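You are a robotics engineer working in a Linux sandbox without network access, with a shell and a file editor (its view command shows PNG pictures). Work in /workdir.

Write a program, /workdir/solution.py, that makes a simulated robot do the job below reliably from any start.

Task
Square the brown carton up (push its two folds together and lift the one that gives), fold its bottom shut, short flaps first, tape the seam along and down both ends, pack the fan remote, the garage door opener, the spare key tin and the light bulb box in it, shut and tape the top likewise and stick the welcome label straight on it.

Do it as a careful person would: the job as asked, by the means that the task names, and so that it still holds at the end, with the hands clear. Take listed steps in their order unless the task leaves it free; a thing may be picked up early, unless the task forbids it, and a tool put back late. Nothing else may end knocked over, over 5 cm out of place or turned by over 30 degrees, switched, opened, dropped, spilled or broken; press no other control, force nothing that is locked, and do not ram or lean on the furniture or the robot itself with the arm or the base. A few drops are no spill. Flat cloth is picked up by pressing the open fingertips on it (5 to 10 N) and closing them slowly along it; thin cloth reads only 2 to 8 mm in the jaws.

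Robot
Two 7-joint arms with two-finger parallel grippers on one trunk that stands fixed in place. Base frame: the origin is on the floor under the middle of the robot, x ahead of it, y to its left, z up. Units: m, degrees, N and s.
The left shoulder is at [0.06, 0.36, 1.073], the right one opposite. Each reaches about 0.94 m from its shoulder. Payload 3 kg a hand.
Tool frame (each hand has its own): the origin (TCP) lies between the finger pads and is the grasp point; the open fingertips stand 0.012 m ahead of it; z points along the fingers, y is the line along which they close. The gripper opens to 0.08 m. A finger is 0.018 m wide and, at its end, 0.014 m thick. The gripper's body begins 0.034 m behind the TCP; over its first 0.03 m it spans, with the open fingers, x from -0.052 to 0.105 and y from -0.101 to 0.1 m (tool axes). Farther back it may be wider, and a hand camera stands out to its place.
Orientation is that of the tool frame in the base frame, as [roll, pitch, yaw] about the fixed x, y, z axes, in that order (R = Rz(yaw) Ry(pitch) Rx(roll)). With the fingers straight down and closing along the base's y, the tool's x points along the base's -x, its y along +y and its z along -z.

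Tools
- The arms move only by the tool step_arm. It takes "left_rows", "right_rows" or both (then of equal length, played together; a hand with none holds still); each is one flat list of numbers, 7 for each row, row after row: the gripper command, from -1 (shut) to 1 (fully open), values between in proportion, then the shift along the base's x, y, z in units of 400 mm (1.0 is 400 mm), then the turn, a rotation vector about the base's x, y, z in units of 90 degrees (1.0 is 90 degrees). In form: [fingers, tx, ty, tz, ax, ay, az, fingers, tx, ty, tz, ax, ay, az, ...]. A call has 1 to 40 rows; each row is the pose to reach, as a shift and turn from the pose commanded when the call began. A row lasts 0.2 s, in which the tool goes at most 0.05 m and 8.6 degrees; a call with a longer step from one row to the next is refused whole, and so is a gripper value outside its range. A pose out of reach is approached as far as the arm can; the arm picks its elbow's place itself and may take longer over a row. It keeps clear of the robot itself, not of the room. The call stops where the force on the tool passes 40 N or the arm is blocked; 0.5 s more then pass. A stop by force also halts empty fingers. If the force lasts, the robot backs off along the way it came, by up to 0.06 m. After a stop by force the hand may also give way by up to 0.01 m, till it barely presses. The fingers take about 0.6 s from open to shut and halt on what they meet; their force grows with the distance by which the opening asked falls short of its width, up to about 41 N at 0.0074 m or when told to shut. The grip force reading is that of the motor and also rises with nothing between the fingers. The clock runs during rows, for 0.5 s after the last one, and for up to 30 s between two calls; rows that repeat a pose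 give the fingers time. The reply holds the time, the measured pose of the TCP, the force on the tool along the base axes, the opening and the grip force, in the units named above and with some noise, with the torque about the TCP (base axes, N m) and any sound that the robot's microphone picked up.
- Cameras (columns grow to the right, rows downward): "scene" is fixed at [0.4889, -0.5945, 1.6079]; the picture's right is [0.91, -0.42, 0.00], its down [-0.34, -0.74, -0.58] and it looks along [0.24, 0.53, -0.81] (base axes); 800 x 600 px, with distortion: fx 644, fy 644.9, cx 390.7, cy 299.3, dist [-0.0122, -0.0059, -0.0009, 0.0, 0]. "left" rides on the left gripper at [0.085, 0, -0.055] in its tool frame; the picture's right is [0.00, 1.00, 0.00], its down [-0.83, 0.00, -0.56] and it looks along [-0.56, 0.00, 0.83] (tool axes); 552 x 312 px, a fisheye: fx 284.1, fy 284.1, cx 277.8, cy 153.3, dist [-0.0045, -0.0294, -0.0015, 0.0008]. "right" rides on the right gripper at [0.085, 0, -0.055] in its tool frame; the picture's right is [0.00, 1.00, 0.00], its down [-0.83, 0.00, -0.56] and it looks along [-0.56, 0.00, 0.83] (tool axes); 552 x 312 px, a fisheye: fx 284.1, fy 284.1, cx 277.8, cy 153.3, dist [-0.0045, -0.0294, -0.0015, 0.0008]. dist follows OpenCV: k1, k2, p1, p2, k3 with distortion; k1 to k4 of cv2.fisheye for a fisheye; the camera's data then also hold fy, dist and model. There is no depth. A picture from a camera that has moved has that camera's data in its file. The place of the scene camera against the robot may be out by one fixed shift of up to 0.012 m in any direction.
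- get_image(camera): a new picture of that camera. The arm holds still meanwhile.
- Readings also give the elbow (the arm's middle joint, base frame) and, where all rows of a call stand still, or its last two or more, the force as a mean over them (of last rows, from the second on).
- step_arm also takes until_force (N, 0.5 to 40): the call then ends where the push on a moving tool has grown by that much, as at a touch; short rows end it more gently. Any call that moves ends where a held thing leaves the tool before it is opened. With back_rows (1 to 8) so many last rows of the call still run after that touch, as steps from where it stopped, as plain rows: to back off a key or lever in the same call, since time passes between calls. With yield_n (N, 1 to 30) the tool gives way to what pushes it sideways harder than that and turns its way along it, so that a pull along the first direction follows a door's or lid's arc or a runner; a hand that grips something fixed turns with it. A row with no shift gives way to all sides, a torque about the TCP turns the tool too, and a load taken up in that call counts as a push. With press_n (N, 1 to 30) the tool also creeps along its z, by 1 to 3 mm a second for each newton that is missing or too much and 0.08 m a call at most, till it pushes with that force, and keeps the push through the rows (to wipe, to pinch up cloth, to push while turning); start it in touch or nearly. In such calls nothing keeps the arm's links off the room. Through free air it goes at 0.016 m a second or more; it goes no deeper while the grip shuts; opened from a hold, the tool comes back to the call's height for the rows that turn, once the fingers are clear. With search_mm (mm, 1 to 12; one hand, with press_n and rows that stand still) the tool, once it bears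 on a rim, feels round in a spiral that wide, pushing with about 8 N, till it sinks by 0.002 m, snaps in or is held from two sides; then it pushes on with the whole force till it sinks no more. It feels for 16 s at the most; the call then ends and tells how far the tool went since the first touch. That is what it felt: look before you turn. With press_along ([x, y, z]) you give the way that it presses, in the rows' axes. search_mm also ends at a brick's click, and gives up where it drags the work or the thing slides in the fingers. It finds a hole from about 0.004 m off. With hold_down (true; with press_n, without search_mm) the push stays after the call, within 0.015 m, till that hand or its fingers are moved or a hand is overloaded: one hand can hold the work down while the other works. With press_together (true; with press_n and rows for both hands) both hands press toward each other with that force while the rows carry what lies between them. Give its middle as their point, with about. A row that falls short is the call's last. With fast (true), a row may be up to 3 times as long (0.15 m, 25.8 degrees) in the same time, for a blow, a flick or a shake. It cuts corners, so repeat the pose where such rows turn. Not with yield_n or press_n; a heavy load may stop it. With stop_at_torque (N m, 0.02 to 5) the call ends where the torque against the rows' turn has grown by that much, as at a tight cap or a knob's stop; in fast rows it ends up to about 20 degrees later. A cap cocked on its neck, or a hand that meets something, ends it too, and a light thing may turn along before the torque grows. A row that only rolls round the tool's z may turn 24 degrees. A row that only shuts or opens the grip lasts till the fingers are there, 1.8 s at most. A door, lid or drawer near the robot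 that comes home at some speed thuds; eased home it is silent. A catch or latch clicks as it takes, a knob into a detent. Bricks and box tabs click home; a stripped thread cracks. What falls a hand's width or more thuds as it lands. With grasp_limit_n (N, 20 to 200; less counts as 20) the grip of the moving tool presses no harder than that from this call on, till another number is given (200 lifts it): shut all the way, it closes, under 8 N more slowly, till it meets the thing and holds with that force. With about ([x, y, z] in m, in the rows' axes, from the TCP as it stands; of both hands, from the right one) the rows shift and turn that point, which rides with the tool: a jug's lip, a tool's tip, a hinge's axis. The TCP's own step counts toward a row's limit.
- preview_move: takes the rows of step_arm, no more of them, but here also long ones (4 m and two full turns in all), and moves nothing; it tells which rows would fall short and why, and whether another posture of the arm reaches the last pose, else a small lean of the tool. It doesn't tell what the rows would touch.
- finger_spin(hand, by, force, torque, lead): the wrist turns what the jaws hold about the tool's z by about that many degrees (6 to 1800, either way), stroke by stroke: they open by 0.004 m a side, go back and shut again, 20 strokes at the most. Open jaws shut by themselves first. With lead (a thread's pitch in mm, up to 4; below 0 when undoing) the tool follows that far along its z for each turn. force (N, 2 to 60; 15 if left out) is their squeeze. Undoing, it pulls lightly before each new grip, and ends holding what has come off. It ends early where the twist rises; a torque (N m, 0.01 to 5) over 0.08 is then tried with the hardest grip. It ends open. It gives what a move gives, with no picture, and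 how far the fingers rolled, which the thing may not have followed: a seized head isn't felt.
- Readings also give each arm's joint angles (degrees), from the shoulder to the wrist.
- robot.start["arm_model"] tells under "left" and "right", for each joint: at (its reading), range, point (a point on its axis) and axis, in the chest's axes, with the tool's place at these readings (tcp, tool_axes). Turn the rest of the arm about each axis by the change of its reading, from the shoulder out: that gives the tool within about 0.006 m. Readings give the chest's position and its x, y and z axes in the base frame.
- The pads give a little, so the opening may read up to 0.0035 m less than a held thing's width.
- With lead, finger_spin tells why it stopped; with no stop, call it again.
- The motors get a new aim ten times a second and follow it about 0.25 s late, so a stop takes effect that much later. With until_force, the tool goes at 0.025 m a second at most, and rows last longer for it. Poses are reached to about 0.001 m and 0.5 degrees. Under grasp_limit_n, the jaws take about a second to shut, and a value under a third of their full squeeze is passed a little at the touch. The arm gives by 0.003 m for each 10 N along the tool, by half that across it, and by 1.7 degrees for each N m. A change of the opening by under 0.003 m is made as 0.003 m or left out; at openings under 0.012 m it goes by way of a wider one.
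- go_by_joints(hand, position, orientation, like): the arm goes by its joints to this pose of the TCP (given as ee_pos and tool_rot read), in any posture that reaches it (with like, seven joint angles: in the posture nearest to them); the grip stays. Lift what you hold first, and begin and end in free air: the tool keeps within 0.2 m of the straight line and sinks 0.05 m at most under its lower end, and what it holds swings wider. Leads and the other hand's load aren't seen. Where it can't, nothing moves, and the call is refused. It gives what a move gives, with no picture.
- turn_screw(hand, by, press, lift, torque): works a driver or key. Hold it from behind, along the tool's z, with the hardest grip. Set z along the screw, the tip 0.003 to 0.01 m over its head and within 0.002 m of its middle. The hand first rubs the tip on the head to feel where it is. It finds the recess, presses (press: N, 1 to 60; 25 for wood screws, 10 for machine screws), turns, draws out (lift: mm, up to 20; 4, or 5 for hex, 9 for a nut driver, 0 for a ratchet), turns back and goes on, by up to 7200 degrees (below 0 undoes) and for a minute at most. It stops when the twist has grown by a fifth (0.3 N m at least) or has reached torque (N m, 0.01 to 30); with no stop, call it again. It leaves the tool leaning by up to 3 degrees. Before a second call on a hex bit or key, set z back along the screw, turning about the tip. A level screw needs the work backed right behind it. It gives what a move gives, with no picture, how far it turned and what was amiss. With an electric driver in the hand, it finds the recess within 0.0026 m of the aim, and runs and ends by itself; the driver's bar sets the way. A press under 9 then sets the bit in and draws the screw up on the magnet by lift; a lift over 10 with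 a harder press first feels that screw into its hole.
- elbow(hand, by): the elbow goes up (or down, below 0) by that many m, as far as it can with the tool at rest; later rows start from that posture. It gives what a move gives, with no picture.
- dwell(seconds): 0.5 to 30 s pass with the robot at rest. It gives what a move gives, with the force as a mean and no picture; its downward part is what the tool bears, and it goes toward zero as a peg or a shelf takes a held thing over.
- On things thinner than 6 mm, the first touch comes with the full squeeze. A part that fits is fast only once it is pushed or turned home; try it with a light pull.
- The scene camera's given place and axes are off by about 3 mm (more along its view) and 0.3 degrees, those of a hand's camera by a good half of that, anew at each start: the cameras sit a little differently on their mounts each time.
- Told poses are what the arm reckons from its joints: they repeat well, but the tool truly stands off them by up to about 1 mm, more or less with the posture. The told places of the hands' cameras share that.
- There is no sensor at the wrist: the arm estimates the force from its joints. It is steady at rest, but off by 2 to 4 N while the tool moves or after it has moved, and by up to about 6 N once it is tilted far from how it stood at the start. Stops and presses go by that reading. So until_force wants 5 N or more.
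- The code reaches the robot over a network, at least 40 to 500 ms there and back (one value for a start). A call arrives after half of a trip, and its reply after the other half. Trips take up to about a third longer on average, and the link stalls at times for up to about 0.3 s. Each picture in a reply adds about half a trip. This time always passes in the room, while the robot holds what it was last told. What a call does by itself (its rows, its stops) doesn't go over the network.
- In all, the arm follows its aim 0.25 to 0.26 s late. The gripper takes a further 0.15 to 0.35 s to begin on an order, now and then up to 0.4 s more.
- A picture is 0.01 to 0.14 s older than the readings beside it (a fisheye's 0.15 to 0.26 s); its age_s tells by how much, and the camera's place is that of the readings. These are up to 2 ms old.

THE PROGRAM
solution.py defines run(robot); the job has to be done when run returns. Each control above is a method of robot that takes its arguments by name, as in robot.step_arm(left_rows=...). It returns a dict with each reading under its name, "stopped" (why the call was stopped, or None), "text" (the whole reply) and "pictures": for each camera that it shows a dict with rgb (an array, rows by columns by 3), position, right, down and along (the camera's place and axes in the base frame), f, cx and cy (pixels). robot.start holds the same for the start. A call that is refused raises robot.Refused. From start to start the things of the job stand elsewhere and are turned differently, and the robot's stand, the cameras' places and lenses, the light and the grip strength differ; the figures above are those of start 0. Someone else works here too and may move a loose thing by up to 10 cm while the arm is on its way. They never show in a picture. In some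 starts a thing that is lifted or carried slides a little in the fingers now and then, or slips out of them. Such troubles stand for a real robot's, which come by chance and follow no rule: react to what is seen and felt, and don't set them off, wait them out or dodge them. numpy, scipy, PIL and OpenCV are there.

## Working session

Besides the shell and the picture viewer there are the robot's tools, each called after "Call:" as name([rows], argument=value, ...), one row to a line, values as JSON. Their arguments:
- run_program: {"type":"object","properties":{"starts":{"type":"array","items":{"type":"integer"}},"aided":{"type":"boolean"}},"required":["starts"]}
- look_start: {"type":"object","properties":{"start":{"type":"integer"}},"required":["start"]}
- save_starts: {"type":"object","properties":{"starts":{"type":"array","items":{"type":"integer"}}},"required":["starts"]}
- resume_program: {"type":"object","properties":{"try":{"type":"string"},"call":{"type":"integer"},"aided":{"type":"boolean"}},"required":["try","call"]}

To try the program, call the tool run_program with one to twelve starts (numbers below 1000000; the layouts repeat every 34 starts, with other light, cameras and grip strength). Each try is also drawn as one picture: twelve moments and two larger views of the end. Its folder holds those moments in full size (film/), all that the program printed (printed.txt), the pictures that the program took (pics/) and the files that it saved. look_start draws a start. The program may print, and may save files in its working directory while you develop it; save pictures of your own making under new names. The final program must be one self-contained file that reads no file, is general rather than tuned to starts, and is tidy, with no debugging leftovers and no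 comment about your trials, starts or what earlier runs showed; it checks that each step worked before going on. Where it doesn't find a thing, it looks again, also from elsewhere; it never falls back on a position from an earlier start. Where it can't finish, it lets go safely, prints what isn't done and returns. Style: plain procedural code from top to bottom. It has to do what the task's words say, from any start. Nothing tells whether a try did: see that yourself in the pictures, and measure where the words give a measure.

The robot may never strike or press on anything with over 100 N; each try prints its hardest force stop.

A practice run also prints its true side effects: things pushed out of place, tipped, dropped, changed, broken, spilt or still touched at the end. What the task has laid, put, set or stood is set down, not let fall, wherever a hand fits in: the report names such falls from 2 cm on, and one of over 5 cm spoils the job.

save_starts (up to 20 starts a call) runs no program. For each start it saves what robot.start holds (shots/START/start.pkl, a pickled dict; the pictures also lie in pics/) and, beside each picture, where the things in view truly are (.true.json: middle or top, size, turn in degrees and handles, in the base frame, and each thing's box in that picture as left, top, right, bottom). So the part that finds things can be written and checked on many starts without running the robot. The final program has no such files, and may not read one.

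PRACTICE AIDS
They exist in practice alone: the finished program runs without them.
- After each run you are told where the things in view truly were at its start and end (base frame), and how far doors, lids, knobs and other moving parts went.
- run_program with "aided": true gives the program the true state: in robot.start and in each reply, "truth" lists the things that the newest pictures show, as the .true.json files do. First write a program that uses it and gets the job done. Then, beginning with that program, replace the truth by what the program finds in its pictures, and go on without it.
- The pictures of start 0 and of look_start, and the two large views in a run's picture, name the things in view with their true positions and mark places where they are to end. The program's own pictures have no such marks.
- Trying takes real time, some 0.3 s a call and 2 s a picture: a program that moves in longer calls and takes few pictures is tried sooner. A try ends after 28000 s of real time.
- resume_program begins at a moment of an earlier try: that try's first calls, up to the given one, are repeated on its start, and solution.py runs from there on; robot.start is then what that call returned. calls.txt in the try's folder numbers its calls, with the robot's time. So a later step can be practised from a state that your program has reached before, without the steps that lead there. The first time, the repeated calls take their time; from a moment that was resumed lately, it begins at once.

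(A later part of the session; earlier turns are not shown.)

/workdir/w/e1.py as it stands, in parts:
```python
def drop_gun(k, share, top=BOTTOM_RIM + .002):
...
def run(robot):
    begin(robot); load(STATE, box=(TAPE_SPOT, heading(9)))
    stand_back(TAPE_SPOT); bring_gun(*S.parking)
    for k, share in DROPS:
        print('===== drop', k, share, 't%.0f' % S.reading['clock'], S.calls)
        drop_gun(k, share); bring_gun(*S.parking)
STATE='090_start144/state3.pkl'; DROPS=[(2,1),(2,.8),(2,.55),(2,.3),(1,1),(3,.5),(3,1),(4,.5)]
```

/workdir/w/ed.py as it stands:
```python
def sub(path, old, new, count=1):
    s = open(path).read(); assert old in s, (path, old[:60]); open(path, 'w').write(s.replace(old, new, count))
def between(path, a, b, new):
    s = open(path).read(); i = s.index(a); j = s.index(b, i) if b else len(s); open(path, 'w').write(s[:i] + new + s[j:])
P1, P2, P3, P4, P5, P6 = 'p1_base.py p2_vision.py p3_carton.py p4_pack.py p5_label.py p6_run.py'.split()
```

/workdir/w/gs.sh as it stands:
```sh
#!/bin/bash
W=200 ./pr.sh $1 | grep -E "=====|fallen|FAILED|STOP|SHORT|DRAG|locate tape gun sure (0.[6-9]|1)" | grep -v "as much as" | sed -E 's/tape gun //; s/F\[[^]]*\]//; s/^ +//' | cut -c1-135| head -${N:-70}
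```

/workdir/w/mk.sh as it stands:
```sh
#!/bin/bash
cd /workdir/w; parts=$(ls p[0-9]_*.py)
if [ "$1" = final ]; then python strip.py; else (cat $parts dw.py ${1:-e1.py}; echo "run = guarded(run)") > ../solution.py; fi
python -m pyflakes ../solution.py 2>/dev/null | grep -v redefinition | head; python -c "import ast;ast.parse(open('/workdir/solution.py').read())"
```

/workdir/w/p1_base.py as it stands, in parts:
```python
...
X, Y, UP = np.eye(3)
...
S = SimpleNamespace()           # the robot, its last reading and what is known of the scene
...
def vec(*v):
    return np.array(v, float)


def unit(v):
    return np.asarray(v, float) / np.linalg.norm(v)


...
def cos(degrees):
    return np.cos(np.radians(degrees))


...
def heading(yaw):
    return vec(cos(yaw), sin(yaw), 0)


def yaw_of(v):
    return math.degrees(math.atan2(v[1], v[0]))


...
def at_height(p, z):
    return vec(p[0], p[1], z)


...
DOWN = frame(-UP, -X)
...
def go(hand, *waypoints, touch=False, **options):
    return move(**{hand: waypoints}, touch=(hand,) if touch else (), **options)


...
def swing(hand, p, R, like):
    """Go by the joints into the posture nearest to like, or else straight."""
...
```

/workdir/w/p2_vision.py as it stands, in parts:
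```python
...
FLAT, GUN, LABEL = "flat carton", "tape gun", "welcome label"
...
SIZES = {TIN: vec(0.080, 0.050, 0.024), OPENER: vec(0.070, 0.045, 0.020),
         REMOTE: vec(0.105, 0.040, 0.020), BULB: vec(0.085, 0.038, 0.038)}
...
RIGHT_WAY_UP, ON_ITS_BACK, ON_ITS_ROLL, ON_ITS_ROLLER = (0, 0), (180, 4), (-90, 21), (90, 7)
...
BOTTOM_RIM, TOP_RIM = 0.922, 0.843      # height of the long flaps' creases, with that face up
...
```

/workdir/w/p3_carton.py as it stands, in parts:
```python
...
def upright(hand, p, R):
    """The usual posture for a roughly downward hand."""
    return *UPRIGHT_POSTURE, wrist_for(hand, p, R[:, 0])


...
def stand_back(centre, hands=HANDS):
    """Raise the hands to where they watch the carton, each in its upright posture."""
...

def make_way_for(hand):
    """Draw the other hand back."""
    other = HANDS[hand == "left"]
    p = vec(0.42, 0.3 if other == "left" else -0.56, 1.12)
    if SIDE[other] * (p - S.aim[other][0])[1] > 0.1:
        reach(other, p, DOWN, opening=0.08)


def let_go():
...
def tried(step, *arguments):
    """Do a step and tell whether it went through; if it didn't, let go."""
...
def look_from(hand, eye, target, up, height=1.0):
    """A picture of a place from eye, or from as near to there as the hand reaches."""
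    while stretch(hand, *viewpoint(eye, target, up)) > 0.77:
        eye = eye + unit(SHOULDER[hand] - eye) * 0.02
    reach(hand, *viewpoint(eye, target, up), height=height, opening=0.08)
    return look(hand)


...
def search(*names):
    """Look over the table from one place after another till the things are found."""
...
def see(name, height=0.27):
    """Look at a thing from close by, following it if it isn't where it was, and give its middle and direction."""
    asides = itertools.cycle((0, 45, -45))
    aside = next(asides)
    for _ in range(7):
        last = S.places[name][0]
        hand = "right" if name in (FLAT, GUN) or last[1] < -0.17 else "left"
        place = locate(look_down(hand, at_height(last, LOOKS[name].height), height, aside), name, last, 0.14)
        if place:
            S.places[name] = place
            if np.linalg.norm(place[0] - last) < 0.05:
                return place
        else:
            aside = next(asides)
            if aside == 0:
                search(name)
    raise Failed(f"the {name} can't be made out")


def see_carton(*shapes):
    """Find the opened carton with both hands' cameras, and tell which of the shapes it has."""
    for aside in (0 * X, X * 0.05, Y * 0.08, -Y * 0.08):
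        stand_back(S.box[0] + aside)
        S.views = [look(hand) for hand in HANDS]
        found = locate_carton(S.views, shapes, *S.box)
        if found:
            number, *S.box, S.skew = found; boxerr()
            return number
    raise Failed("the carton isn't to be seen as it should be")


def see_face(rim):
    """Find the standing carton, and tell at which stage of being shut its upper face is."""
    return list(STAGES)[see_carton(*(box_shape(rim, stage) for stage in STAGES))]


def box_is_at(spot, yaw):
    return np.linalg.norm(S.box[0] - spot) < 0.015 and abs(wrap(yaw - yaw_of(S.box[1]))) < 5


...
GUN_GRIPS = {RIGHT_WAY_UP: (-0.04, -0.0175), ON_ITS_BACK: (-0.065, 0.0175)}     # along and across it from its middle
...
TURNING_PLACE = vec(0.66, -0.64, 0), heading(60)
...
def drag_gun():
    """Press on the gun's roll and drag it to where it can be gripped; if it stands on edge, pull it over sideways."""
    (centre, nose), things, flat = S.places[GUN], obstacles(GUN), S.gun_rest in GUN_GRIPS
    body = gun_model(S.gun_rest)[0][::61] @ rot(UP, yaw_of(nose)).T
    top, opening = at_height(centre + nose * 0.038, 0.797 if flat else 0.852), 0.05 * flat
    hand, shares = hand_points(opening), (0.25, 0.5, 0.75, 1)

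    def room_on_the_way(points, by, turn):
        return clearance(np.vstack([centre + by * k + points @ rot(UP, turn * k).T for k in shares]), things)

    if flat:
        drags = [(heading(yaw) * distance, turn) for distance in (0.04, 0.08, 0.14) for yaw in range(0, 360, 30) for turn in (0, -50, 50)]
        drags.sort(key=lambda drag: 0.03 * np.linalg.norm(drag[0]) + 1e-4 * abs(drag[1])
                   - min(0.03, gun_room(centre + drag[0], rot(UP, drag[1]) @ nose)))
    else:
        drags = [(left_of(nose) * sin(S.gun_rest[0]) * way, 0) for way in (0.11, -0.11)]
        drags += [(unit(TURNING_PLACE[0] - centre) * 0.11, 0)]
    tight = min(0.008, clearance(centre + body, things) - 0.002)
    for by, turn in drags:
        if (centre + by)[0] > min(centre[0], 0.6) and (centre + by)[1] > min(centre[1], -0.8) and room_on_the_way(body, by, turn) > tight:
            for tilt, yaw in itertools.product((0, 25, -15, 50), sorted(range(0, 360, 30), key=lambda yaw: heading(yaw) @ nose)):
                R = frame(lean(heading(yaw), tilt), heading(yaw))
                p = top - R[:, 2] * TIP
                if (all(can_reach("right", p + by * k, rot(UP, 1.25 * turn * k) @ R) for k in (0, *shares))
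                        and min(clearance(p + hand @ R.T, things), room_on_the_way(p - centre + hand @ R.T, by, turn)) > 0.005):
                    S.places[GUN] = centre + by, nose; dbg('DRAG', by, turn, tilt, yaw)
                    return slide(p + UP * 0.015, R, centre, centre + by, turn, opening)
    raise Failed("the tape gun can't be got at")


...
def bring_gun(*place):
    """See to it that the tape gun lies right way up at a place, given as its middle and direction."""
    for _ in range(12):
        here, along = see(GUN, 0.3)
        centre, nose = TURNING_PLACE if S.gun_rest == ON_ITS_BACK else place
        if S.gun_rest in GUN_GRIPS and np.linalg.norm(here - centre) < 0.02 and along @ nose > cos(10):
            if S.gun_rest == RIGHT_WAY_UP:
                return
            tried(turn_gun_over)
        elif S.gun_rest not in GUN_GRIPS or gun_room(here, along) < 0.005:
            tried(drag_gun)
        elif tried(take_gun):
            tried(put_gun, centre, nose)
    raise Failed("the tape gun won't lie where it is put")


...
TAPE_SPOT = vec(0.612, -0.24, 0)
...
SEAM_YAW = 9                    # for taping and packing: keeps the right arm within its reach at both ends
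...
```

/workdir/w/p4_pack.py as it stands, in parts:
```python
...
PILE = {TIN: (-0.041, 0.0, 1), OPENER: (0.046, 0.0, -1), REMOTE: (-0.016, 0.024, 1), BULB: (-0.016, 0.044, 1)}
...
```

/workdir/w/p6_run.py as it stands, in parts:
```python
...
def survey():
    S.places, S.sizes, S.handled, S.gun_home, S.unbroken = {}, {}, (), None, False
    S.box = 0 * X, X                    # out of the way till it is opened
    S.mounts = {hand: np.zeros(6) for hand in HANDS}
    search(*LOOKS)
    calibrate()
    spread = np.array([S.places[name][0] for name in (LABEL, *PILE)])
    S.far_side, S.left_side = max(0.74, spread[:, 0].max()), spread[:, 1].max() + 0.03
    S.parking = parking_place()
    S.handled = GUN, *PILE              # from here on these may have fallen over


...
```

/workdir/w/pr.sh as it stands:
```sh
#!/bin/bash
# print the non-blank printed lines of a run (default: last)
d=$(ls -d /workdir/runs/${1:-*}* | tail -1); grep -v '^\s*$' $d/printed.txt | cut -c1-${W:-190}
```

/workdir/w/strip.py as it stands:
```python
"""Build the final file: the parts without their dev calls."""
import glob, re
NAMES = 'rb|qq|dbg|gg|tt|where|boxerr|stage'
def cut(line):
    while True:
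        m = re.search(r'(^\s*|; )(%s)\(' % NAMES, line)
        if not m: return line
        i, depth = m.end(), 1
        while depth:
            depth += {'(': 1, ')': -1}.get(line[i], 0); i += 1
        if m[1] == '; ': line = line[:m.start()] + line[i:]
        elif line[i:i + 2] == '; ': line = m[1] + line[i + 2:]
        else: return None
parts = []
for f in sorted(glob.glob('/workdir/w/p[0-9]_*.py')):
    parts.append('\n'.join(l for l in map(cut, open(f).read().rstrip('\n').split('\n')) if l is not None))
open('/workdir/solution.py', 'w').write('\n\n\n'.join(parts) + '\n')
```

```bash
cd /workdir/w; cat ed.py; cat dw.py | head -120; ./gs.sh 101 | tail -32
```

```text
def sub(path, old, new, count=1):
    s = open(path).read(); assert old in s, (path, old[:60]); open(path, 'w').write(s.replace(old, new, count))
def between(path, a, b, new):
    s = open(path).read(); i = s.index(a); j = s.index(b, i) if b else len(s); open(path, 'w').write(s[:i] + new + s[j:])
P1, P2, P3, P4, P5, P6 = 'p1_base.py p2_vision.py p3_carton.py p4_pack.py p5_label.py p6_run.py'.split()

# ======================================================== DEV ONLY
import pickle
np.set_printoptions(precision=4, suppress=True, linewidth=170)
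_note = note
def note(reading):
    _note(reading)
    if reading is S.robot.start: return
    odd = [l for l in reading['text'].split('\n') if l.strip() and not any(l.startswith(k + ':') for k in reading) and not l.startswith(('stops so', 'taken'))]
    for l in reading['text'].split('\n'):
        if l.startswith('heard'): print('   HEARD t%.0f' % reading['clock'], l[:100])
    if reading['stopped']: print('   STOP', reading['stopped'][:150])
    if odd and 'as much as was asked' not in odd[0]: print('   !!', *[o[:220] for o in odd])
_move = move
def move(*a, **k):
    ok = False
    try:
        ok = _move(*a, **k); return ok
    finally:
        if not ok and not S.reading['stopped']: rb('   SHORT'); qq()
_begin = begin
def begin(robot):
    _begin(robot); S.T = {}
    for h in HANDS:
        if S.reading[h + '_finger_force'] > 8: S.opening[h] = 0
def picture(camera):
    r = S.robot.get_image(camera=camera)
    t = r.get('truth') or []
    if isinstance(t, dict): t = t.get('things', t)
    S.Tprev = getattr(S, 'Tnow', {}); S.Tnow = {x['name']: x for x in t}; S.T.update(S.Tnow)
    P = r['pictures'][camera]; S.nk = getattr(S, 'nk', 0) + 1
    Q = {k: v for k, v in P.items() if k != 'rgb'}; Q['png'] = cv2.imencode('.png', P['rgb'][..., ::-1])[1]
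    Q.update(truth=S.Tnow, cam=camera, poses={h: pose(h) for h in HANDS})
    pickle.dump(Q, open('v%03d_%s.pkl' % (S.nk, camera), 'wb')); print('  pic', S.nk, camera)
    return P
def dbg(*a): print(*a)
def where(e):
    import traceback
    print('FAILED', repr(e)[:200], [f'{x.name}:{x.lineno}' for x in traceback.extract_tb(e.__traceback__)][1:]); rb(); qq()
def stage(number, name):
    print('=====', number, name, 't%.0f' % S.reading['clock'], 'call', S.calls)
    pickle.dump({k: v for k, v in vars(S).items() if k in KEEP}, open('state%d.pkl' % number, 'wb'))
KEEP = ('sizes', 'handled', 'unbroken', 'gun_rest', 'mounts', 'places', 'carried', 'gun_home', 'far_side', 'left_side', 'parking', 'box', 'skew')
def err(name, c, a):
    T = S.Tnow
    if name == FLAT:
        if 'brown carton' not in T: return ''
        t = flat_true(T)
    else:
        v = T.get({GUN: 'red tape gun'}.get(name, name))
        if not v: return ''
        t = at_height(v['centre'], 0), heading(v['yaw'] + 90 * (name == LABEL))
    return 'err %s %.1f' % (((c - t[0])[:2] * 1e3).round(1), wrap(yaw_of(a) - yaw_of(t[1]), 180)) + (' z%.3f tilt %s' % (v['centre'][2], v['tilt']) if name in (*SIZES, GUN) else '')
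def boxerr():
    T = {**S.Tprev, **S.Tnow}
    try:
        c, e = box_true(T, yaw_of(S.box[1])); print('BOX', S.box[0][:2], 'yaw %.1f skew %.1f' % (yaw_of(S.box[1]), S.skew), 'err', ((S.box[0] - c)[:2] * 1e3).round(1), '%.1f' % wrap(yaw_of(S.box[1]) - yaw_of(e)), 'true skew', skew_true(T, e), end='')
    except Exception: print('BOX', S.box[0][:2], 'yaw %.1f skew %.1f' % (yaw_of(S.box[1]), S.skew), end='')
    state(T)
class Counting:
    def __init__(self, robot): self.r = robot; S.calls = 0
    def __getattr__(self, k):
        v = getattr(self.r, k)
        if k in ('start', 'Refused'): return v
        def f(**a):
            out = v(**a); S.calls += 1; return out
        return f
def snap(name, c='scene', show=True):
    P = picture(c); cv2.imwrite(name + '.png', P['rgb'][..., ::-1]); T = S.Tnow; o = []
    for k, v in T.items():
        if k.startswith('brown carton ') and 'now' in v: o.append(''.join(w[0] for w in k.split()[2:]) + '=%g' % v['now'])
    if 'brown carton' in T: v = T['brown carton']; o.append(f"C{v['centre']} y{v['yaw']} t{v['tilt']}")
    if show: print('  [%s]' % name, ' '.join(sorted(o)))
    return T
def rb(tag='', *hs):
    r = S.reading
    print(tag, 't%.0f' % r['clock'], *[f"|{h[0]} {np.round(r[h+'_ee_pos'],3).tolist()} F{r[h+'_force']} w{r[h+'_grip_width']}" for h in hs or HANDS])
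def qq(*hs): print('  q', *[np.round(S.reading[h + '_joint angles']).astype(int).tolist() for h in hs or HANDS])
def tt(*names):
    for n in names:
        v = S.Tnow.get(n); print('  ', n, v and {k: v[k] for k in v if k not in ('name', 'box')})
def flat_true(T):
    if 'brown carton' in T:
        v = T['brown carton']; e = heading(v['yaw']); return at_height(v['centre'], 0) + e * .08, e
    v = T['brown carton back wall']; e = -left_of(-vec(*v['axis'])); return at_height(v['centre'], 0) - e * .08, unit(e)
def box_true(T, want):
    W = {k.split()[2]: v for k, v in T.items() if k.startswith('brown carton') and k.endswith('wall')}
    v = T['brown carton']; e = heading(v['yaw']); n = left_of(e)
    o = next(w for k, w in W.items()); c = at_height(v['centre'], 0)
    c = c + n * .0815 * np.sign((at_height(o['centre'], 0) - c) @ n)
    e = e * np.sign(e @ heading(want))
    c = c + e * .0815 * sin(skew_true(T, e)) * np.sign((c - at_height(v['centre'], 0)) @ left_of(e))
    return c, e
def ends(top, tag='e'):
    c, e = S.box
    p, R = viewpoint(at_height(c - e * .22 + Y * .12, top + .03), at_height(c - e * .11, top - .03), -UP)
    go('left', (at_height(p, 1.1), R), (p, R), may_stop=True); snap(tag + 'near', 'left', 0); go('left', (at_height(p, 1.15), R), may_stop=True)
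    p, R = viewpoint(at_height(c + e * .17 - Y * .17, top + .06), at_height(c + e * .11, top - .03), -UP)
    go('right', (at_height(p, 1.1), R), (p, R), may_stop=True); snap(tag + 'far', 'right', 0); go('right', (at_height(p, 1.15), R), may_stop=True)
def skew_true(T, e):
    for k, v in T.items():
        if k.startswith('brown carton') and k.endswith('wall') and 'now' in v: return round((90 - v['now'] if k.split()[2] != 'back' else v['now'] - 90) * (1 if v['centre'][2] > .83 else -1), 1)
    return 0
def state(T):
    o = [''.join(w[0] for w in k.split()[2:]) + '=%g' % v['now'] for k, v in T.items() if k.startswith('brown carton ') and 'now' in v]
    print(' ', *sorted(o))
def guarded(f):
    def run(robot):
        try: f(Counting(robot))
        except Exception as e: where(e)
        print(' \n' * 1100)
    return run
def load(path, **k):
    S.sizes, S.handled, S.unbroken, S.gun_rest = dict(SIZES), (GUN, *PILE), False, RIGHT_WAY_UP
    vars(S).update(pickle.load(open('/workdir/runs/' + path, 'rb'))); vars(S).update(k)
def gg(tag='', cams=('right', 'scene')):
    T = {}
    for c in cams: picture(c); T.update(S.Tnow)
    p, R = pose('right'); v = T.get('red tape gun')
    if v: print('   GUN', tag, 'centre', ((vec(*v['centre']) - p) @ R * 1000).round(0) - (-40, 17.5, 0), 'handle', ((vec(*v['handles'][0]) - p) @ R * 1000).round(0) - (54, 0, 0), 'ff', S.reading['right_finger_force'], 'M', S.reading['right_moment'], end='')
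fallen [0.12 0.15 0.25 0.18] [ 0.784 -0.32 ] -96 (-90, 21) err [0. 1.] 0.0 z0.789 tilt 90
fallen [0.25 0.37 0.6  0.38] [ 0.784 -0.32 ] -96 (-90, 21) err [0. 1.] 0.0 z0.789 tilt 90
FAILED Failed("the can't be got at") ['drag_gun:977']
fallen [0.11 0.14 0.23 0.18] [ 0.784 -0.32 ] -96 (-90, 21) err [0. 1.] 0.0 z0.789 tilt 90
fallen [0.24 0.36 0.57 0.36] [ 0.784 -0.324] -96 (-90, 21) err [ 0. -3.] 0.0 z0.789 tilt 90
FAILED Failed("the can't be got at") ['drag_gun:977']
fallen [0.12 0.15 0.23 0.2 ] [ 0.784 -0.32 ] -96 (-90, 21) err [0. 1.] 0.0 z0.789 tilt 90
fallen [0.24 0.35 0.57 0.35] [ 0.784 -0.324] -96 (-90, 21) err [ 0. -3.] 0.0 z0.789 tilt 90
FAILED Failed("the can't be got at") ['drag_gun:977']
fallen [0.12 0.14 0.23 0.19] [ 0.784 -0.32 ] -96 (-90, 21) err [0. 1.] 0.0 z0.789 tilt 90
fallen [0.24 0.37 0.6  0.37] [ 0.784 -0.324] -96 (-90, 21) err [ 0. -3.] 0.0 z0.789 tilt 90
FAILED Failed("the can't be got at") ['drag_gun:977']
fallen [0.12 0.14 0.25 0.19] [ 0.784 -0.32 ] -96 (-90, 21) err [0. 1.] 0.0 z0.789 tilt 90
fallen [0.24 0.36 0.57 0.36] [ 0.784 -0.324] -96 (-90, 21) err [ 0. -3.] 0.0 z0.789 tilt 90
FAILED Failed("the can't be got at") ['drag_gun:977']
fallen [0.12 0.15 0.25 0.19] [ 0.784 -0.32 ] -96 (-90, 21) err [0. 1.] 0.0 z0.789 tilt 90
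fallen [0.25 0.36 0.59 0.36] [ 0.784 -0.324] -96 (-90, 21) err [ 0. -3.] 0.0 z0.789 tilt 90
FAILED Failed("the can't be got at") ['drag_gun:977']
fallen [0.12 0.14 0.23 0.2 ] [ 0.788 -0.324] -96 (-90, 21) err [ 4. -3.] 0.0 z0.789 tilt 90
fallen [0.24 0.37 0.57 0.36] [ 0.78  -0.324] -102 (-90, 21) err [-4. -3.] -6.0 z0.789 tilt 90
FAILED Failed("the can't be got at") ['drag_gun:977']
fallen [0.12 0.14 0.23 0.2 ] [ 0.784 -0.316] -96 (-90, 21) err [0. 5.] 0.0 z0.789 tilt 90
fallen [0.23 0.35 0.53 0.34] [ 0.78 -0.32] -102 (-90, 21) err [-4.  1.] -6.0 z0.789 tilt 90
fallen [0.12 0.07 0.18 0.17] [ 0.84  -0.512] 120 (-90, 21) 
fallen [0.12 0.14 0.15 0.14] [0.438 0.072] 180 (-90, 21) 
fallen [0.08 0.09 0.06 0.08] [ 0.876 -0.392] 0 (180, 4) err [ 92. -71.] -84.0 z0.789 tilt 90
fallen [0.28 0.36 0.35 0.43] [ 0.792 -0.142] 96 (90, 7) 
fallen [0.06 0.13 0.13 0.14] [ 0.712 -0.1  ] 138 (90, 7) 
fallen [0.15 0.25 0.19 0.22] [ 0.48 -0.04] -132 (180, 4) 
fallen [0.1  0.12 0.1  0.1 ] [ 0.408 -0.964] -156 (180, 4) 
fallen [0.1  0.18 0.17 0.14] [0.462 0.22 ] -126 (180, 4) 
fallen [0.09 0.17 0.26 0.14] [ 0.784 -0.328] -102 (-90, 21) err [ 0. -7.] -6.0 z0.789 tilt 90
```

```bash
cd /workdir/w; ./pr.sh 101 | grep -n -B1 -A1 "0.12 0.15 0.25 0.18" | head; ls ../runs | tail -3; cat pv.py
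```

```text
157-   locate tape gun sure 0.00 [ 0.772 -0.32 ] 42.0 err [-12.   1.] -42.0 z0.789 tilt 90
158:   fallen tape gun [0.12 0.15 0.25 0.18] [ 0.784 -0.32 ] -96 (-90, 21) err [0. 1.] 0.0 z0.789 tilt 90
159-  pic 50 right
099_start191
100_start144
101_start144
import sys,glob,pickle,cv2,numpy as np
def load(f):
    Q=pickle.load(open(f,'rb')); Q['rgb']=cv2.imdecode(Q['png'],1)[...,::-1].copy(); return Q
def sheet(ims,cols,w,out='/workdir/w/t.png'):
    ims=[cv2.resize(i,(w,int(i.shape[0]*w/i.shape[1])),interpolation=cv2.INTER_AREA if i.shape[1]>w else cv2.INTER_LINEAR) for i in ims]
    rows=[]
    for k in range(0,len(ims),cols):
        r=ims[k:k+cols]; h=max(i.shape[0] for i in r)
        r=[np.pad(i,((0,h-i.shape[0]),(0,0),(0,0))) for i in r]; r+=[np.zeros((h,w,3),np.uint8)]*(cols-len(r)); rows.append(np.hstack(r))
    cv2.imwrite(out,np.vstack(rows))
if __name__=='__main__':
    cols,w=int(sys.argv[1]),int(sys.argv[2]); ims=[]
    for f in sys.argv[3:]:
        i=load(f)['rgb'][...,::-1].copy() if f.endswith('pkl') else cv2.imread(f)
        cv2.putText(i,f.split('/')[-1][:-4],(4,16),0,.55,(0,255,255),2); ims.append(i)
    sheet(ims,cols,w)
```

```bash
cd /workdir/w; ./pr.sh 101 | sed -n 154,164p; python pv.py 2 500 ../runs/101_start144/v049_right.pkl ../runs/101_start144/v050_right.pkl
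```

```text
   locate tape gun sure 0.28 [ 0.8164 -0.3029] -88.5 
   fallen tape gun [0.36 0.4  0.81 0.59] [ 0.788 -0.324] -96 (-90, 21) 
  pic 49 right
   locate tape gun sure 0.00 [ 0.772 -0.32 ] 42.0 err [-12.   1.] -42.0 z0.789 tilt 90
   fallen tape gun [0.12 0.15 0.25 0.18] [ 0.784 -0.32 ] -96 (-90, 21) err [0. 1.] 0.0 z0.789 tilt 90
  pic 50 right
   locate tape gun sure 0.10 [ 0.8242 -0.3147] -83.9 err [40.2  6.3] 12.1 z0.789 tilt 90
   fallen tape gun [0.25 0.37 0.6  0.38] [ 0.784 -0.32 ] -96 (-90, 21) err [0. 1.] 0.0 z0.789 tilt 90
Letting go, as the tape gun can't be got at.
FAILED Failed("the tape gun can't be got at") ['drag_gun:977']
 t758 |l [0.42, 0.3, 1.119] F[-1.1, 1.2, -1.8] w0.08 |r [0.705, -0.416, 1.032] F[0.3, 0.7, 0.1] w0.08
```

View /workdir/w/t.png

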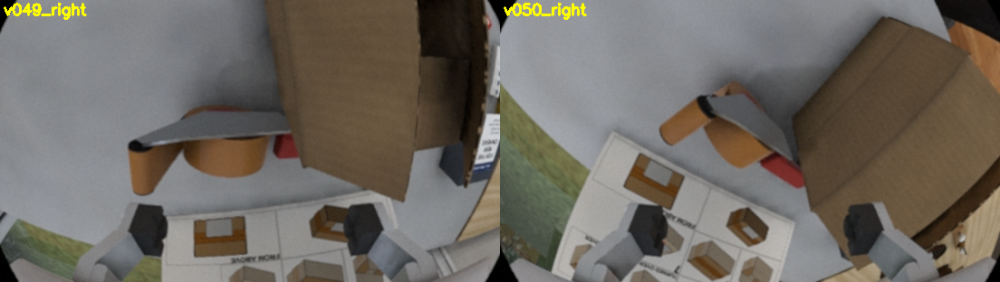

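```bash
cd /workdir/w; cat > /tmp/e.py <<'E'
from ed import *
sub(P3, """        drags += [(unit(TURNING_PLACE[0] - centre) * 0.11, 0)]
""", """        drags += sorted(((heading(yaw) * 0.11, 0) for yaw in range(0, 360, 15)), key=lambda drag: drag[0] @ (centre - TURNING_PLACE[0]))
""")
sub(P3, """            if aside == 0:
                search(name)
    raise""", """            if aside == 0:
                search(name)
                if np.linalg.norm(S.places[name][0] - last) < 0.02:
                    return S.places[name]
    raise""")
sub(P3, """    make_way_for(hand)
    return look_from(hand, target + back * distance + UP * height, target, back)
""", """    make_way_for(hand)
    view = look_from(hand, target + back * distance + UP * height, target, back)
    if abs(S.reading[hand + "_joint angles"][2]) > 65:
        p = at_height(S.aim[hand][0], 1.15)
        go(hand, (p,), may_stop=True)
        swing(hand, p, DOWN, upright(hand, p, DOWN))
    return view
""")
E
python /tmp/e.py; (cat e_drop.py; echo "STATE='090_start144/state3.pkl'; DROPS=[(2,.55),(2,.3),(1,1)]") > e1.py; ./mk.sh
```

```text
Traceback (most recent call last):
  File "/tmp/e.py", line 1, in <module>
    from ed import *
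ModuleNotFoundError: No module named 'ed'
```

Call:
resume_program(try="090_start144", call=127, aided=true)

```text
start 144: the program ran to its end; ended at 708 s after 164 calls; force stops 0; side effects: none; picture: runs/102_start144/film.png
truly, at the start (base frame, m): brown carton middle [0.619, -0.122, 0.742], turned -75.0 degrees; fan remote middle [0.628, 0.153, 0.75], turned -2.0 degrees; brown carton inside top [0.576, -0.134, 0.823], turned -75.0 degrees; garage door opener middle [0.51, 0.198, 0.75], turned 69.0 degrees; spare key tin middle [0.556, 0.056, 0.752], turned -43.0 degrees; light bulb box middle [0.713, 0.216, 0.759], turned -176.0 degrees; welcome label middle [0.759, 0.098, 0.815], turned -85.0 degrees; brown carton left bottom flap middle [0.527, -0.116, 0.748], turned to 0.0 degrees (shut 90.0, open 0.0); brown carton front bottom flap middle [0.531, -0.146, 0.742], turned to 0.0 degrees (shut 90.0, open 0.0); brown carton left wall middle [0.611, -0.093, 0.748], turned to 2.0 degrees (shut 90.0, open 0.0); label feeder middle [0.785, 0.1, 0.777], turned -85.0 degrees; brown carton back bottom flap middle [0.573, -0.301, 0.751], turned to 0.0 degrees (shut 90.0, open 0.0); brown carton back wall middle [0.661, -0.277, 0.751], turned to 178.0 degrees (shut 90.0, open 0.0); brown carton left top flap middle [0.696, -0.07, 0.748], turned to 0.0 degrees (shut 90.0, open 0.0); brown carton right bottom flap middle [0.585, -0.329, 0.745], turned to -0.0 degrees (shut 90.0, open 0.0); brown carton front top flap middle [0.707, -0.098, 0.742], turned to 0.0 degrees (shut 90.0, open 0.0)
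truly, at the end (base frame, m): brown carton middle [0.626, -0.194, 0.871], turned 26.0 degrees; fan remote middle [0.628, 0.153, 0.75], turned -2.0 degrees; brown carton inside top [0.589, -0.121, 0.916], turned 26.0 degrees; garage door opener middle [0.51, 0.198, 0.75], turned 69.0 degrees; spare key tin middle [0.556, 0.056, 0.752], turned -43.0 degrees; light bulb box middle [0.713, 0.216, 0.759], turned -176.0 degrees; welcome label middle [0.759, 0.098, 0.815], turned -85.0 degrees; brown carton front bottom flap middle [0.614, -0.171, 0.953], turned to 40.5 degrees (shut 90.0, open 0.0); brown carton left bottom flap middle [0.529, -0.152, 0.918], turned to 90.1 degrees (shut 90.0, open 0.0); brown carton back bottom flap middle [0.571, -0.068, 0.953], turned to 40.5 degrees (shut 90.0, open 0.0); brown carton right bottom flap middle [0.655, -0.087, 0.918], turned to 89.6 degrees (shut 90.0, open 0.0); brown carton left wall middle [0.492, -0.169, 0.871], turned to 87.7 degrees (shut 90.0, open 0.0); brown carton back wall middle [0.559, -0.045, 0.871], turned to 92.3 degrees (shut 90.0, open 0.0); brown carton right wall middle [0.693, -0.07, 0.871], turned to 87.7 degrees (shut 90.0, open 0.0); brown carton front top flap middle [0.626, -0.194, 0.78], turned to 0.1 degrees (shut 90.0, open 0.0); brown carton left top flap middle [0.492, -0.169, 0.784], turned to 0.0 degrees (shut 90.0, open 0.0)
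truly, parts that move: brown carton left bottom flap turns from 90 (shut) to 0 (open) degrees: 0 at the start, 0 to 90.3 on the way, 90.1 at the end; brown carton front bottom flap turns from 90 (shut) to 0 (open) degrees: 0 at the start, 0 to 40.9 on the way, 40.5 at the end; brown carton left wall turns from 90 (shut) to 0 (open) degrees: 2 at the start, 2 to 87.7 on the way, 87.7 at the end; brown carton back bottom flap turns from 90 (shut) to 0 (open) degrees: 0 at the start, 0 to 40.7 on the way, 40.5 at the end; brown carton back wall turns from 90 (shut) to 0 (open) degrees: 178 at the start, 92.3 to 178 on the way, 92.3 at the end; brown carton left top flap turns from 90 (shut) to 0 (open) degrees: 0 at the start, 0 to 0 on the way, 0 at the end; brown carton right bottom flap turns from 90 (shut) to 0 (open) degrees: -0 at the start, -0 to 89.8 on the way, 89.6 at the end; brown carton front top flap turns from 90 (shut) to 0 (open) degrees: 0 at the start, 0 to 0.5 on the way, 0.1 at the end
142, -5, 74, 14] [25, 7, -14, 117, 2, 69, -2]
FAILED Failed("the tape gun won't lie where it is put") ['run:1833', 'bring_gun:1011']
 t708 |l [0.419, 0.3, 1.14] F[-1.8, 0.9, -0.5] w0.08 |r [0.576, -0.258, 1.14] F[-0.5, 0.5, -0.3] w0.08
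  q [20, -36, -9, 142, -5, 74, 14] [25, 2, -14, 104, 0, 86, 0]
```

```bash
cd /workdir/w; cp /tmp/e.py /tmp/e_1.py; PYTHONPATH=. python /tmp/e.py && ./mk.sh; W=170 ./pr.sh 102 | grep -v "  pic" | sed -n 1,24p
```

```text
   locate tape gun sure 1.00 [ 0.6599 -0.8006] 0.1 err [1.9 0.4] 0.1 z0.769 tilt 0
===== drop 2 0.55 t298 4
grip t307 |r [0.62, -0.818, 0.768] F[0.4, -0.2, 1.3] w0.0218
   GUN taken centre [ 3.  -0.5 11. ] handle [ -1.  -1. -16.] ff 24.1 M [-0.42, 0.26, 0.23] 
   HEARD t316 heard: thud
dropped t316 |r [0.69, -0.495, 1.063] F[-0.5, -1.4, 0.1] w0.06
   locate tape gun sure 0.18 [ 0.7825 -0.3953] -130.6 err [-5.5  3.7] -17.6 z0.767 tilt 176
   fallen tape gun [0.3  0.49 0.36 0.28] [ 0.7904 -0.399 ] -114 (180, 4) err [2.4 0. ] -1.0 z0.767 tilt 176
   locate tape gun sure 0.13 [ 0.7837 -0.3947] -130.5 err [-4.3  4.3] -17.5 z0.767 tilt 176
   fallen tape gun [0.33 0.67 0.49 0.33] [ 0.7904 -0.399 ] -114 (180, 4) err [2.4 0. ] -1.0 z0.767 tilt 176
   locate tape gun sure 0.10 [ 0.7841 -0.3939] -131.3 err [-3.9  5.1] -18.3 z0.767 tilt 176
   fallen tape gun [0.27 0.58 0.42 0.37] [ 0.7904 -0.399 ] -114 (180, 4) err [2.4 0. ] -1.0 z0.767 tilt 176
DRAG [-0.07   -0.1212  0.    ] 50 0 150
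   locate tape gun sure 0.31 [ 0.596  -0.3922] 130.6 err [-112.   129.8] 0.6 z0.767 tilt 176
   fallen tape gun [0.26 0.64 0.37 0.39] [ 0.7084 -0.5202] -48 (180, 4) err [0.4 1.8] 2.0 z0.767 tilt 176
grip t368 |r [0.678, -0.46, 0.769] F[0.1, 0.6, 1.5] w0.022
   GUN taken centre [-19.  -34.5  30. ] handle [-27.   0.  -5.] ff 23.9 M [0.09, 0.25, -0.06]  btf=1.2 bw=92.4 fbf=40.9 ftf=0.4 lbf=90.2 ltf=0 lw=87.6 rbf=89.8 rw=87.6
   GUN put centre [-18.  -35.5  37. ] handle [-28.  -0.  -4.] ff 24.2 M [0.09, -0.09, 0.07]  fbf=40.9 ftf=0.4 ltf=0 lw=87.6
set t381 |r [0.613, -0.689, 0.771] F[0.0, 0.9, 1.0] w0.06
   locate tape gun sure 0.22 [ 0.5755 -0.7862] -120.7 err [ -86.5 -147.2] -0.7 z0.767 tilt 176
   fallen tape gun [0.24 0.59 0.25 0.36] [ 0.664 -0.64 ] 60 (180, 4) err [ 2. -1.] 0.0 z0.767 tilt 176
grip t398 |r [0.583, -0.745, 0.763] F[0.9, 0.5, 0.7] w0.022
  q [-33, 43, -8, 98, 35, 48, 55]
  q [-44, 23, 20, 100, 49, 64, -111]
```

View /workdir/runs/102_start144/film.png

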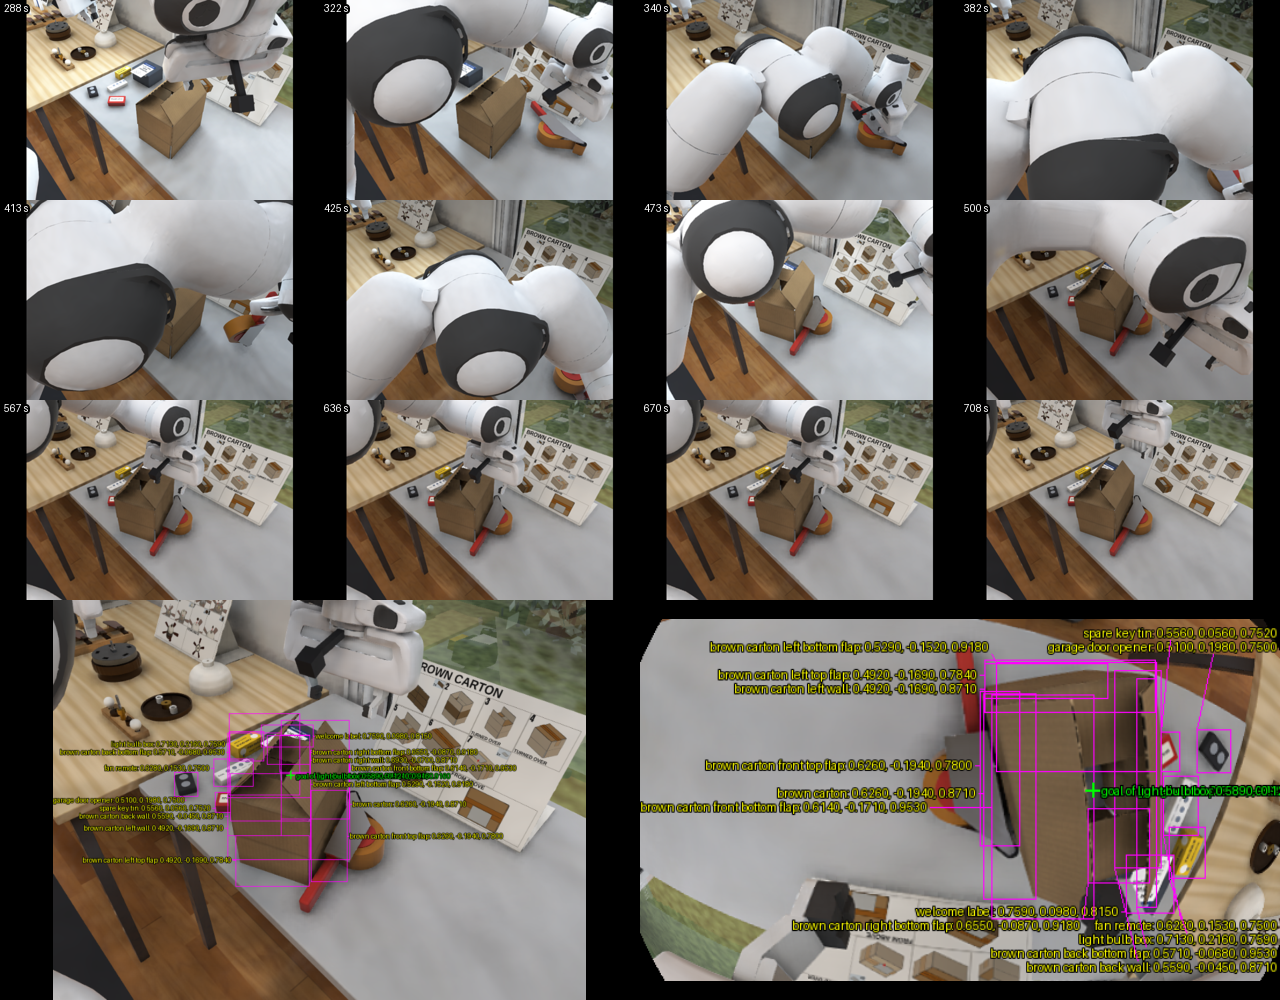

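```bash
cd /workdir/w; W=170 ./pr.sh 102 | grep -v "  pic" | sed -n '/drop 2 0.3/,+14p'
```

```text
===== drop 2 0.3 t456 68
grip t465 |r [0.62, -0.819, 0.77] F[0.3, 1.8, 1.2] w0.022
   GUN taken centre [ 2.  -0.5 11. ] handle [ -2.  -0. -16.] ff 24.3 M [-0.48, 0.02, 0.15] 
   HEARD t473 heard: thud
dropped t473 |r [0.693, -0.511, 1.063] F[-0.2, 0.0, 0.4] w0.06
   locate tape gun sure 0.00 [ 0.5527 -0.3708] -108.1 err [ -71.3 -124.8] 52.9 z0.767 tilt 176
   fallen tape gun [0.15 0.17 0.23 0.24] [ 0.5646 -0.3307] -90 (90, 7) err [-59.4 -84.7] 71.0 z0.767 tilt 176
   locate tape gun sure 0.00 [ 0.5528 -0.3713] -108.6 err [ -71.2 -125.3] 52.4 z0.767 tilt 176
   fallen tape gun [0.32 0.22 0.44 0.31] [ 0.6006 -0.3267] -30 (-90, 21) err [-23.4 -80.7] -49.0 z0.767 tilt 176
   locate tape gun sure 0.00 [ 0.5526 -0.6507] -6.0 err [ -71.4 -404.7] -25.0 z0.767 tilt 176
   fallen tape gun [0.05 0.07 0.06 0.06] [ 0.8726 -0.4187] 90 (180, 4) err [ 248.6 -172.7] 71.0 z0.767 tilt 176
   locate tape gun sure 0.04 [0.5169 0.0387] 21.7 
   fallen tape gun [0.11 0.13 0.14 0.13] [0.474 0.072] -174 (-90, 21) 
   locate tape gun sure 0.32 [ 0.4491 -0.3136] -159.3 err [-174.9  -67.6] 1.7 z0.767 tilt 176
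   fallen tape gun [0.25 0.64 0.38 0.35] [ 0.624 -0.248] 18 (180, 4) err [ 0. -2.] -1.0 z0.767 tilt 176
```

```bash
cd /workdir/w; cat > /tmp/e.py <<'E'
from ed import *
sub(P3, """    for aside in (0 * X, X * 0.05, Y * 0.08, -Y * 0.08):
""", """    S.shapes = shapes
    for aside in (0 * X, X * 0.05, Y * 0.08, -Y * 0.08):
""")
between(P3, "        if S.gun_rest in GUN_GRIPS and np.linalg.norm(here - centre)", "        elif S.gun_rest not in GUN_GRIPS or", """        there = S.gun_rest in GUN_GRIPS and np.linalg.norm(here - centre) < 0.02 and along @ nose > cos(10)
        if there and S.gun_rest == RIGHT_WAY_UP:
            return
        if S.shapes and np.linalg.norm(here - S.box[0]) < 0.35:
            tried(see_carton, *S.shapes)        # a falling gun may have pushed it
        if there:
            tried(turn_gun_over)
""")
sub(P6, "S.box = 0 * X, X                    # out of the way till it is opened", "S.box, S.shapes = (0 * X, X), ()    # out of the way till it is opened")
sub('dw.py', "S.sizes, S.handled, S.unbroken, S.gun_rest = dict(SIZES), (GUN, *PILE), False, RIGHT_WAY_UP", "S.sizes, S.handled, S.unbroken, S.gun_rest, S.shapes = dict(SIZES), (GUN, *PILE), False, RIGHT_WAY_UP, ()")
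sub('e_drop.py', "stand_back(TAPE_SPOT); bring_gun(*S.parking)", "see_face(BOTTOM_RIM); bring_gun(*S.parking)")
sub('e_drop.py', "        drop_gun(k, share); bring_gun(*S.parking)", """        drop_gun(k, share); bring_gun(*S.parking)
        for _ in range(3):
            print('=====  stage', see_face(BOTTOM_RIM), S.box[0], round(yaw_of(S.box[1])))
            if box_is_at(TAPE_SPOT, SEAM_YAW): break
            tried(slide_box, BOTTOM_RIM, TAPE_SPOT, SEAM_YAW)""")
E
PYTHONPATH=. python /tmp/e.py; (cat e_drop.py; echo "STATE='090_start144/state3.pkl'; DROPS=[(2,.55),(2,.3),(1,1)]") > e1.py; ./mk.sh
```

```text
(no output)
```

Call:
resume_program(try="090_start144", call=127, aided=true)

```text
start 144: the program ran to its end; ended at 637 s after 164 calls; force stops 0; side effects: none; picture: runs/103_start144/film.png
truly, at the start (base frame, m): brown carton middle [0.619, -0.122, 0.742], turned -75.0 degrees; fan remote middle [0.628, 0.153, 0.75], turned -2.0 degrees; brown carton inside top [0.576, -0.134, 0.823], turned -75.0 degrees; garage door opener middle [0.51, 0.198, 0.75], turned 69.0 degrees; spare key tin middle [0.556, 0.056, 0.752], turned -43.0 degrees; light bulb box middle [0.713, 0.216, 0.759], turned -176.0 degrees; welcome label middle [0.759, 0.098, 0.815], turned -85.0 degrees; brown carton left bottom flap middle [0.527, -0.116, 0.748], turned to 0.0 degrees (shut 90.0, open 0.0); brown carton front bottom flap middle [0.531, -0.146, 0.742], turned to 0.0 degrees (shut 90.0, open 0.0); brown carton left wall middle [0.611, -0.093, 0.748], turned to 2.0 degrees (shut 90.0, open 0.0); label feeder middle [0.785, 0.1, 0.777], turned -85.0 degrees; brown carton back bottom flap middle [0.573, -0.301, 0.751], turned to 0.0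 degrees (shut 90.0, open 0.0); brown carton back wall middle [0.661, -0.277, 0.751], turned to 178.0 degrees (shut 90.0, open 0.0); brown carton left top flap middle [0.696, -0.07, 0.748], turned to 0.0 degrees (shut 90.0, open 0.0); brown carton right bottom flap middle [0.585, -0.329, 0.745], turned to -0.0 degrees (shut 90.0, open 0.0); brown carton front top flap middle [0.707, -0.098, 0.742], turned to 0.0 degrees (shut 90.0, open 0.0)
truly, at the end (base frame, m): brown carton middle [0.625, -0.32, 0.871], turned 9.0 degrees; fan remote middle [0.628, 0.153, 0.75], turned -2.0 degrees; garage door opener middle [0.51, 0.198, 0.75], turned 69.0 degrees; spare key tin middle [0.556, 0.056, 0.752], turned -43.0 degrees; light bulb box middle [0.713, 0.216, 0.759], turned -176.0 degrees; welcome label middle [0.759, 0.098, 0.815], turned -85.0 degrees; brown carton back bottom flap middle [0.61, -0.184, 0.953], turned to 40.7 degrees (shut 90.0, open 0.0); brown carton front bottom flap middle [0.621, -0.294, 0.953], turned to 40.9 degrees (shut 90.0, open 0.0); brown carton left bottom flap middle [0.546, -0.251, 0.918], turned to 90.3 degrees (shut 90.0, open 0.0); brown carton back wall middle [0.606, -0.158, 0.871], turned to 92.4 degrees (shut 90.0, open 0.0); brown carton left wall middle [0.505, -0.256, 0.871], turned to 87.6 degrees (shut 90.0, open 0.0); brown carton right bottom flap middle [0.686, -0.226, 0.918], turned to 89.8 degrees (shut 90.0, open 0.0)
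truly, parts that move: brown carton left bottom flap turns from 90 (shut) to 0 (open) degrees: 0 at the start, 0 to 90.3 on the way, 90.3 at the end; brown carton front bottom flap turns from 90 (shut) to 0 (open) degrees: 0 at the start, 0 to 40.9 on the way, 40.9 at the end; brown carton left wall turns from 90 (shut) to 0 (open) degrees: 2 at the start, 2 to 87.6 on the way, 87.6 at the end; brown carton back bottom flap turns from 90 (shut) to 0 (open) degrees: 0 at the start, 0 to 40.7 on the way, 40.7 at the end; brown carton back wall turns from 90 (shut) to 0 (open) degrees: 178 at the start, 92.4 to 178 on the way, 92.4 at the end; brown carton left top flap turns from 90 (shut) to 0 (open) degrees: 0 at the start, 0 to 0 on the way, 0 at the end; brown carton right bottom flap turns from 90 (shut) to 0 (open) degrees: -0 at the start, -0 to 89.8 on the way, 89.8 at the end; brown carton front top flap turns from 90 (shut) to 0 (open) degrees: 0 at the start, 0 to 0.5 on the way, 0.5 at the end
 0.6621 -0.801 ] -0.0 err [ 2.1 -1. ] -0.0 z0.769 tilt 0
  pic 44 left
  pic 45 right
   carton [0.43 0.5  0.67 0.88 0.53]
BOX [ 0.615  -0.2392] yaw 9.0 skew 2.6 err [-0.6 -0.2] -0.0 true skew 2.4  bbf=40.7 bw=92.4 fbf=40.9 lbf=90.3 lw=87.6 rbf=89.8
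=====  stage creased [ 0.615  -0.2392  0.    ] 9
```

```bash
cd /workdir/w; ./gs.sh 103 | grep -v "fallen.*[^ ] $" | cut -c1-120
```

```text
locate sure 0.99 [ 0.6594 -0.8011] 0.1 err [ 1.4 -0.1] 0.1 z0.769 tilt 0
===== drop 2 0.55 t299 6
fallen [0.29 0.46 0.3  0.25] [ 0.8005 -0.3981] -114 (180, 4) err [ 0.5 -3.1] 0.0 z0.767 tilt 176
fallen [0.3  0.6  0.4  0.29] [ 0.8005 -0.3981] -114 (180, 4) err [ 0.5 -3.1] 0.0 z0.767 tilt 176
fallen [0.27 0.57 0.38 0.37] [ 0.8005 -0.3941] -114 (180, 4) err [0.5 0.9] 0.0 z0.767 tilt 176
DRAG [-0.07   -0.1212  0.    ] 50 0 180
fallen [0.26 0.61 0.38 0.37] [ 0.7185 -0.5193] -54 (180, 4) err [-2.5  1.7] -2.0 z0.767 tilt 176
DRAG [-0.02   -0.0346  0.    ] 0 0 120
fallen [0.26 0.61 0.36 0.37] [ 0.7025 -0.55  ] -54 (180, 4) err [1.5 0. ] -1.0 z0.767 tilt 176
fallen [0.25 0.59 0.25 0.36] [ 0.66  -0.644] 60 (180, 4) err [ 1. -3.] 0.0 z0.767 tilt 176
locate sure 0.98 [ 0.6377 -0.6185] 60.1 err [ 1.7 -0.5] 0.1 z0.769 tilt 0
locate sure 0.99 [ 0.6626 -0.8004] 0.2 err [1.6 0.6] 0.2 z0.769 tilt 0
=====  stage creased [ 0.6151 -0.2387  0.    ] 9
===== drop 2 0.3 t508 92
locate sure 0.68 [ 0.6041 -0.4773] -17.6 err [ 1.1 -0.3] -0.6 z0.769 tilt 0
locate sure 0.98 [ 0.6034 -0.4769] -17.2 err [0.4 0.1] -0.2 z0.769 tilt 0
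locate sure 1.00 [ 0.6612 -0.8014] 0.1 err [ 1.2 -0.4] 0.1 z0.769 tilt 0
=====  stage creased [ 0.6148 -0.2385  0.    ] 9
===== drop 1 1 t574 129
locate sure 0.96 [ 0.7326 -0.5528] -5.9 err [0.6 0.2] 0.1 z0.769 tilt 0
locate sure 1.00 [ 0.6621 -0.801 ] -0.0 err [ 2.1 -1. ] -0.0 z0.769 tilt 0
=====  stage creased [ 0.615  -0.2392  0.    ] 9
```

```bash
cd /workdir/w; cat > /tmp/e.py <<'E'
from ed import *
sub('e_drop.py', "    for k, share in DROPS:", """    if SLIDE: tried(slide_box, BOTTOM_RIM, vec(.6, -.15, 0), 26); print('=====  stage', see_face(BOTTOM_RIM), S.box[0], round(yaw_of(S.box[1]))); tried(slide_box, BOTTOM_RIM, TAPE_SPOT, SEAM_YAW); print('=====  stage', see_face(BOTTOM_RIM), S.box[0], round(yaw_of(S.box[1])))
    for k, share in DROPS:""")
E
PYTHONPATH=. python /tmp/e.py; (cat e_drop.py; echo "SLIDE=1; STATE='090_start144/state3.pkl'; DROPS=[(3,.5),(3,1),(4,.5),(4,1),(2,.45),(2,.65),(2,1),(3,.2)]") > e1.py; ./mk.sh
```

```text
(no output)
```

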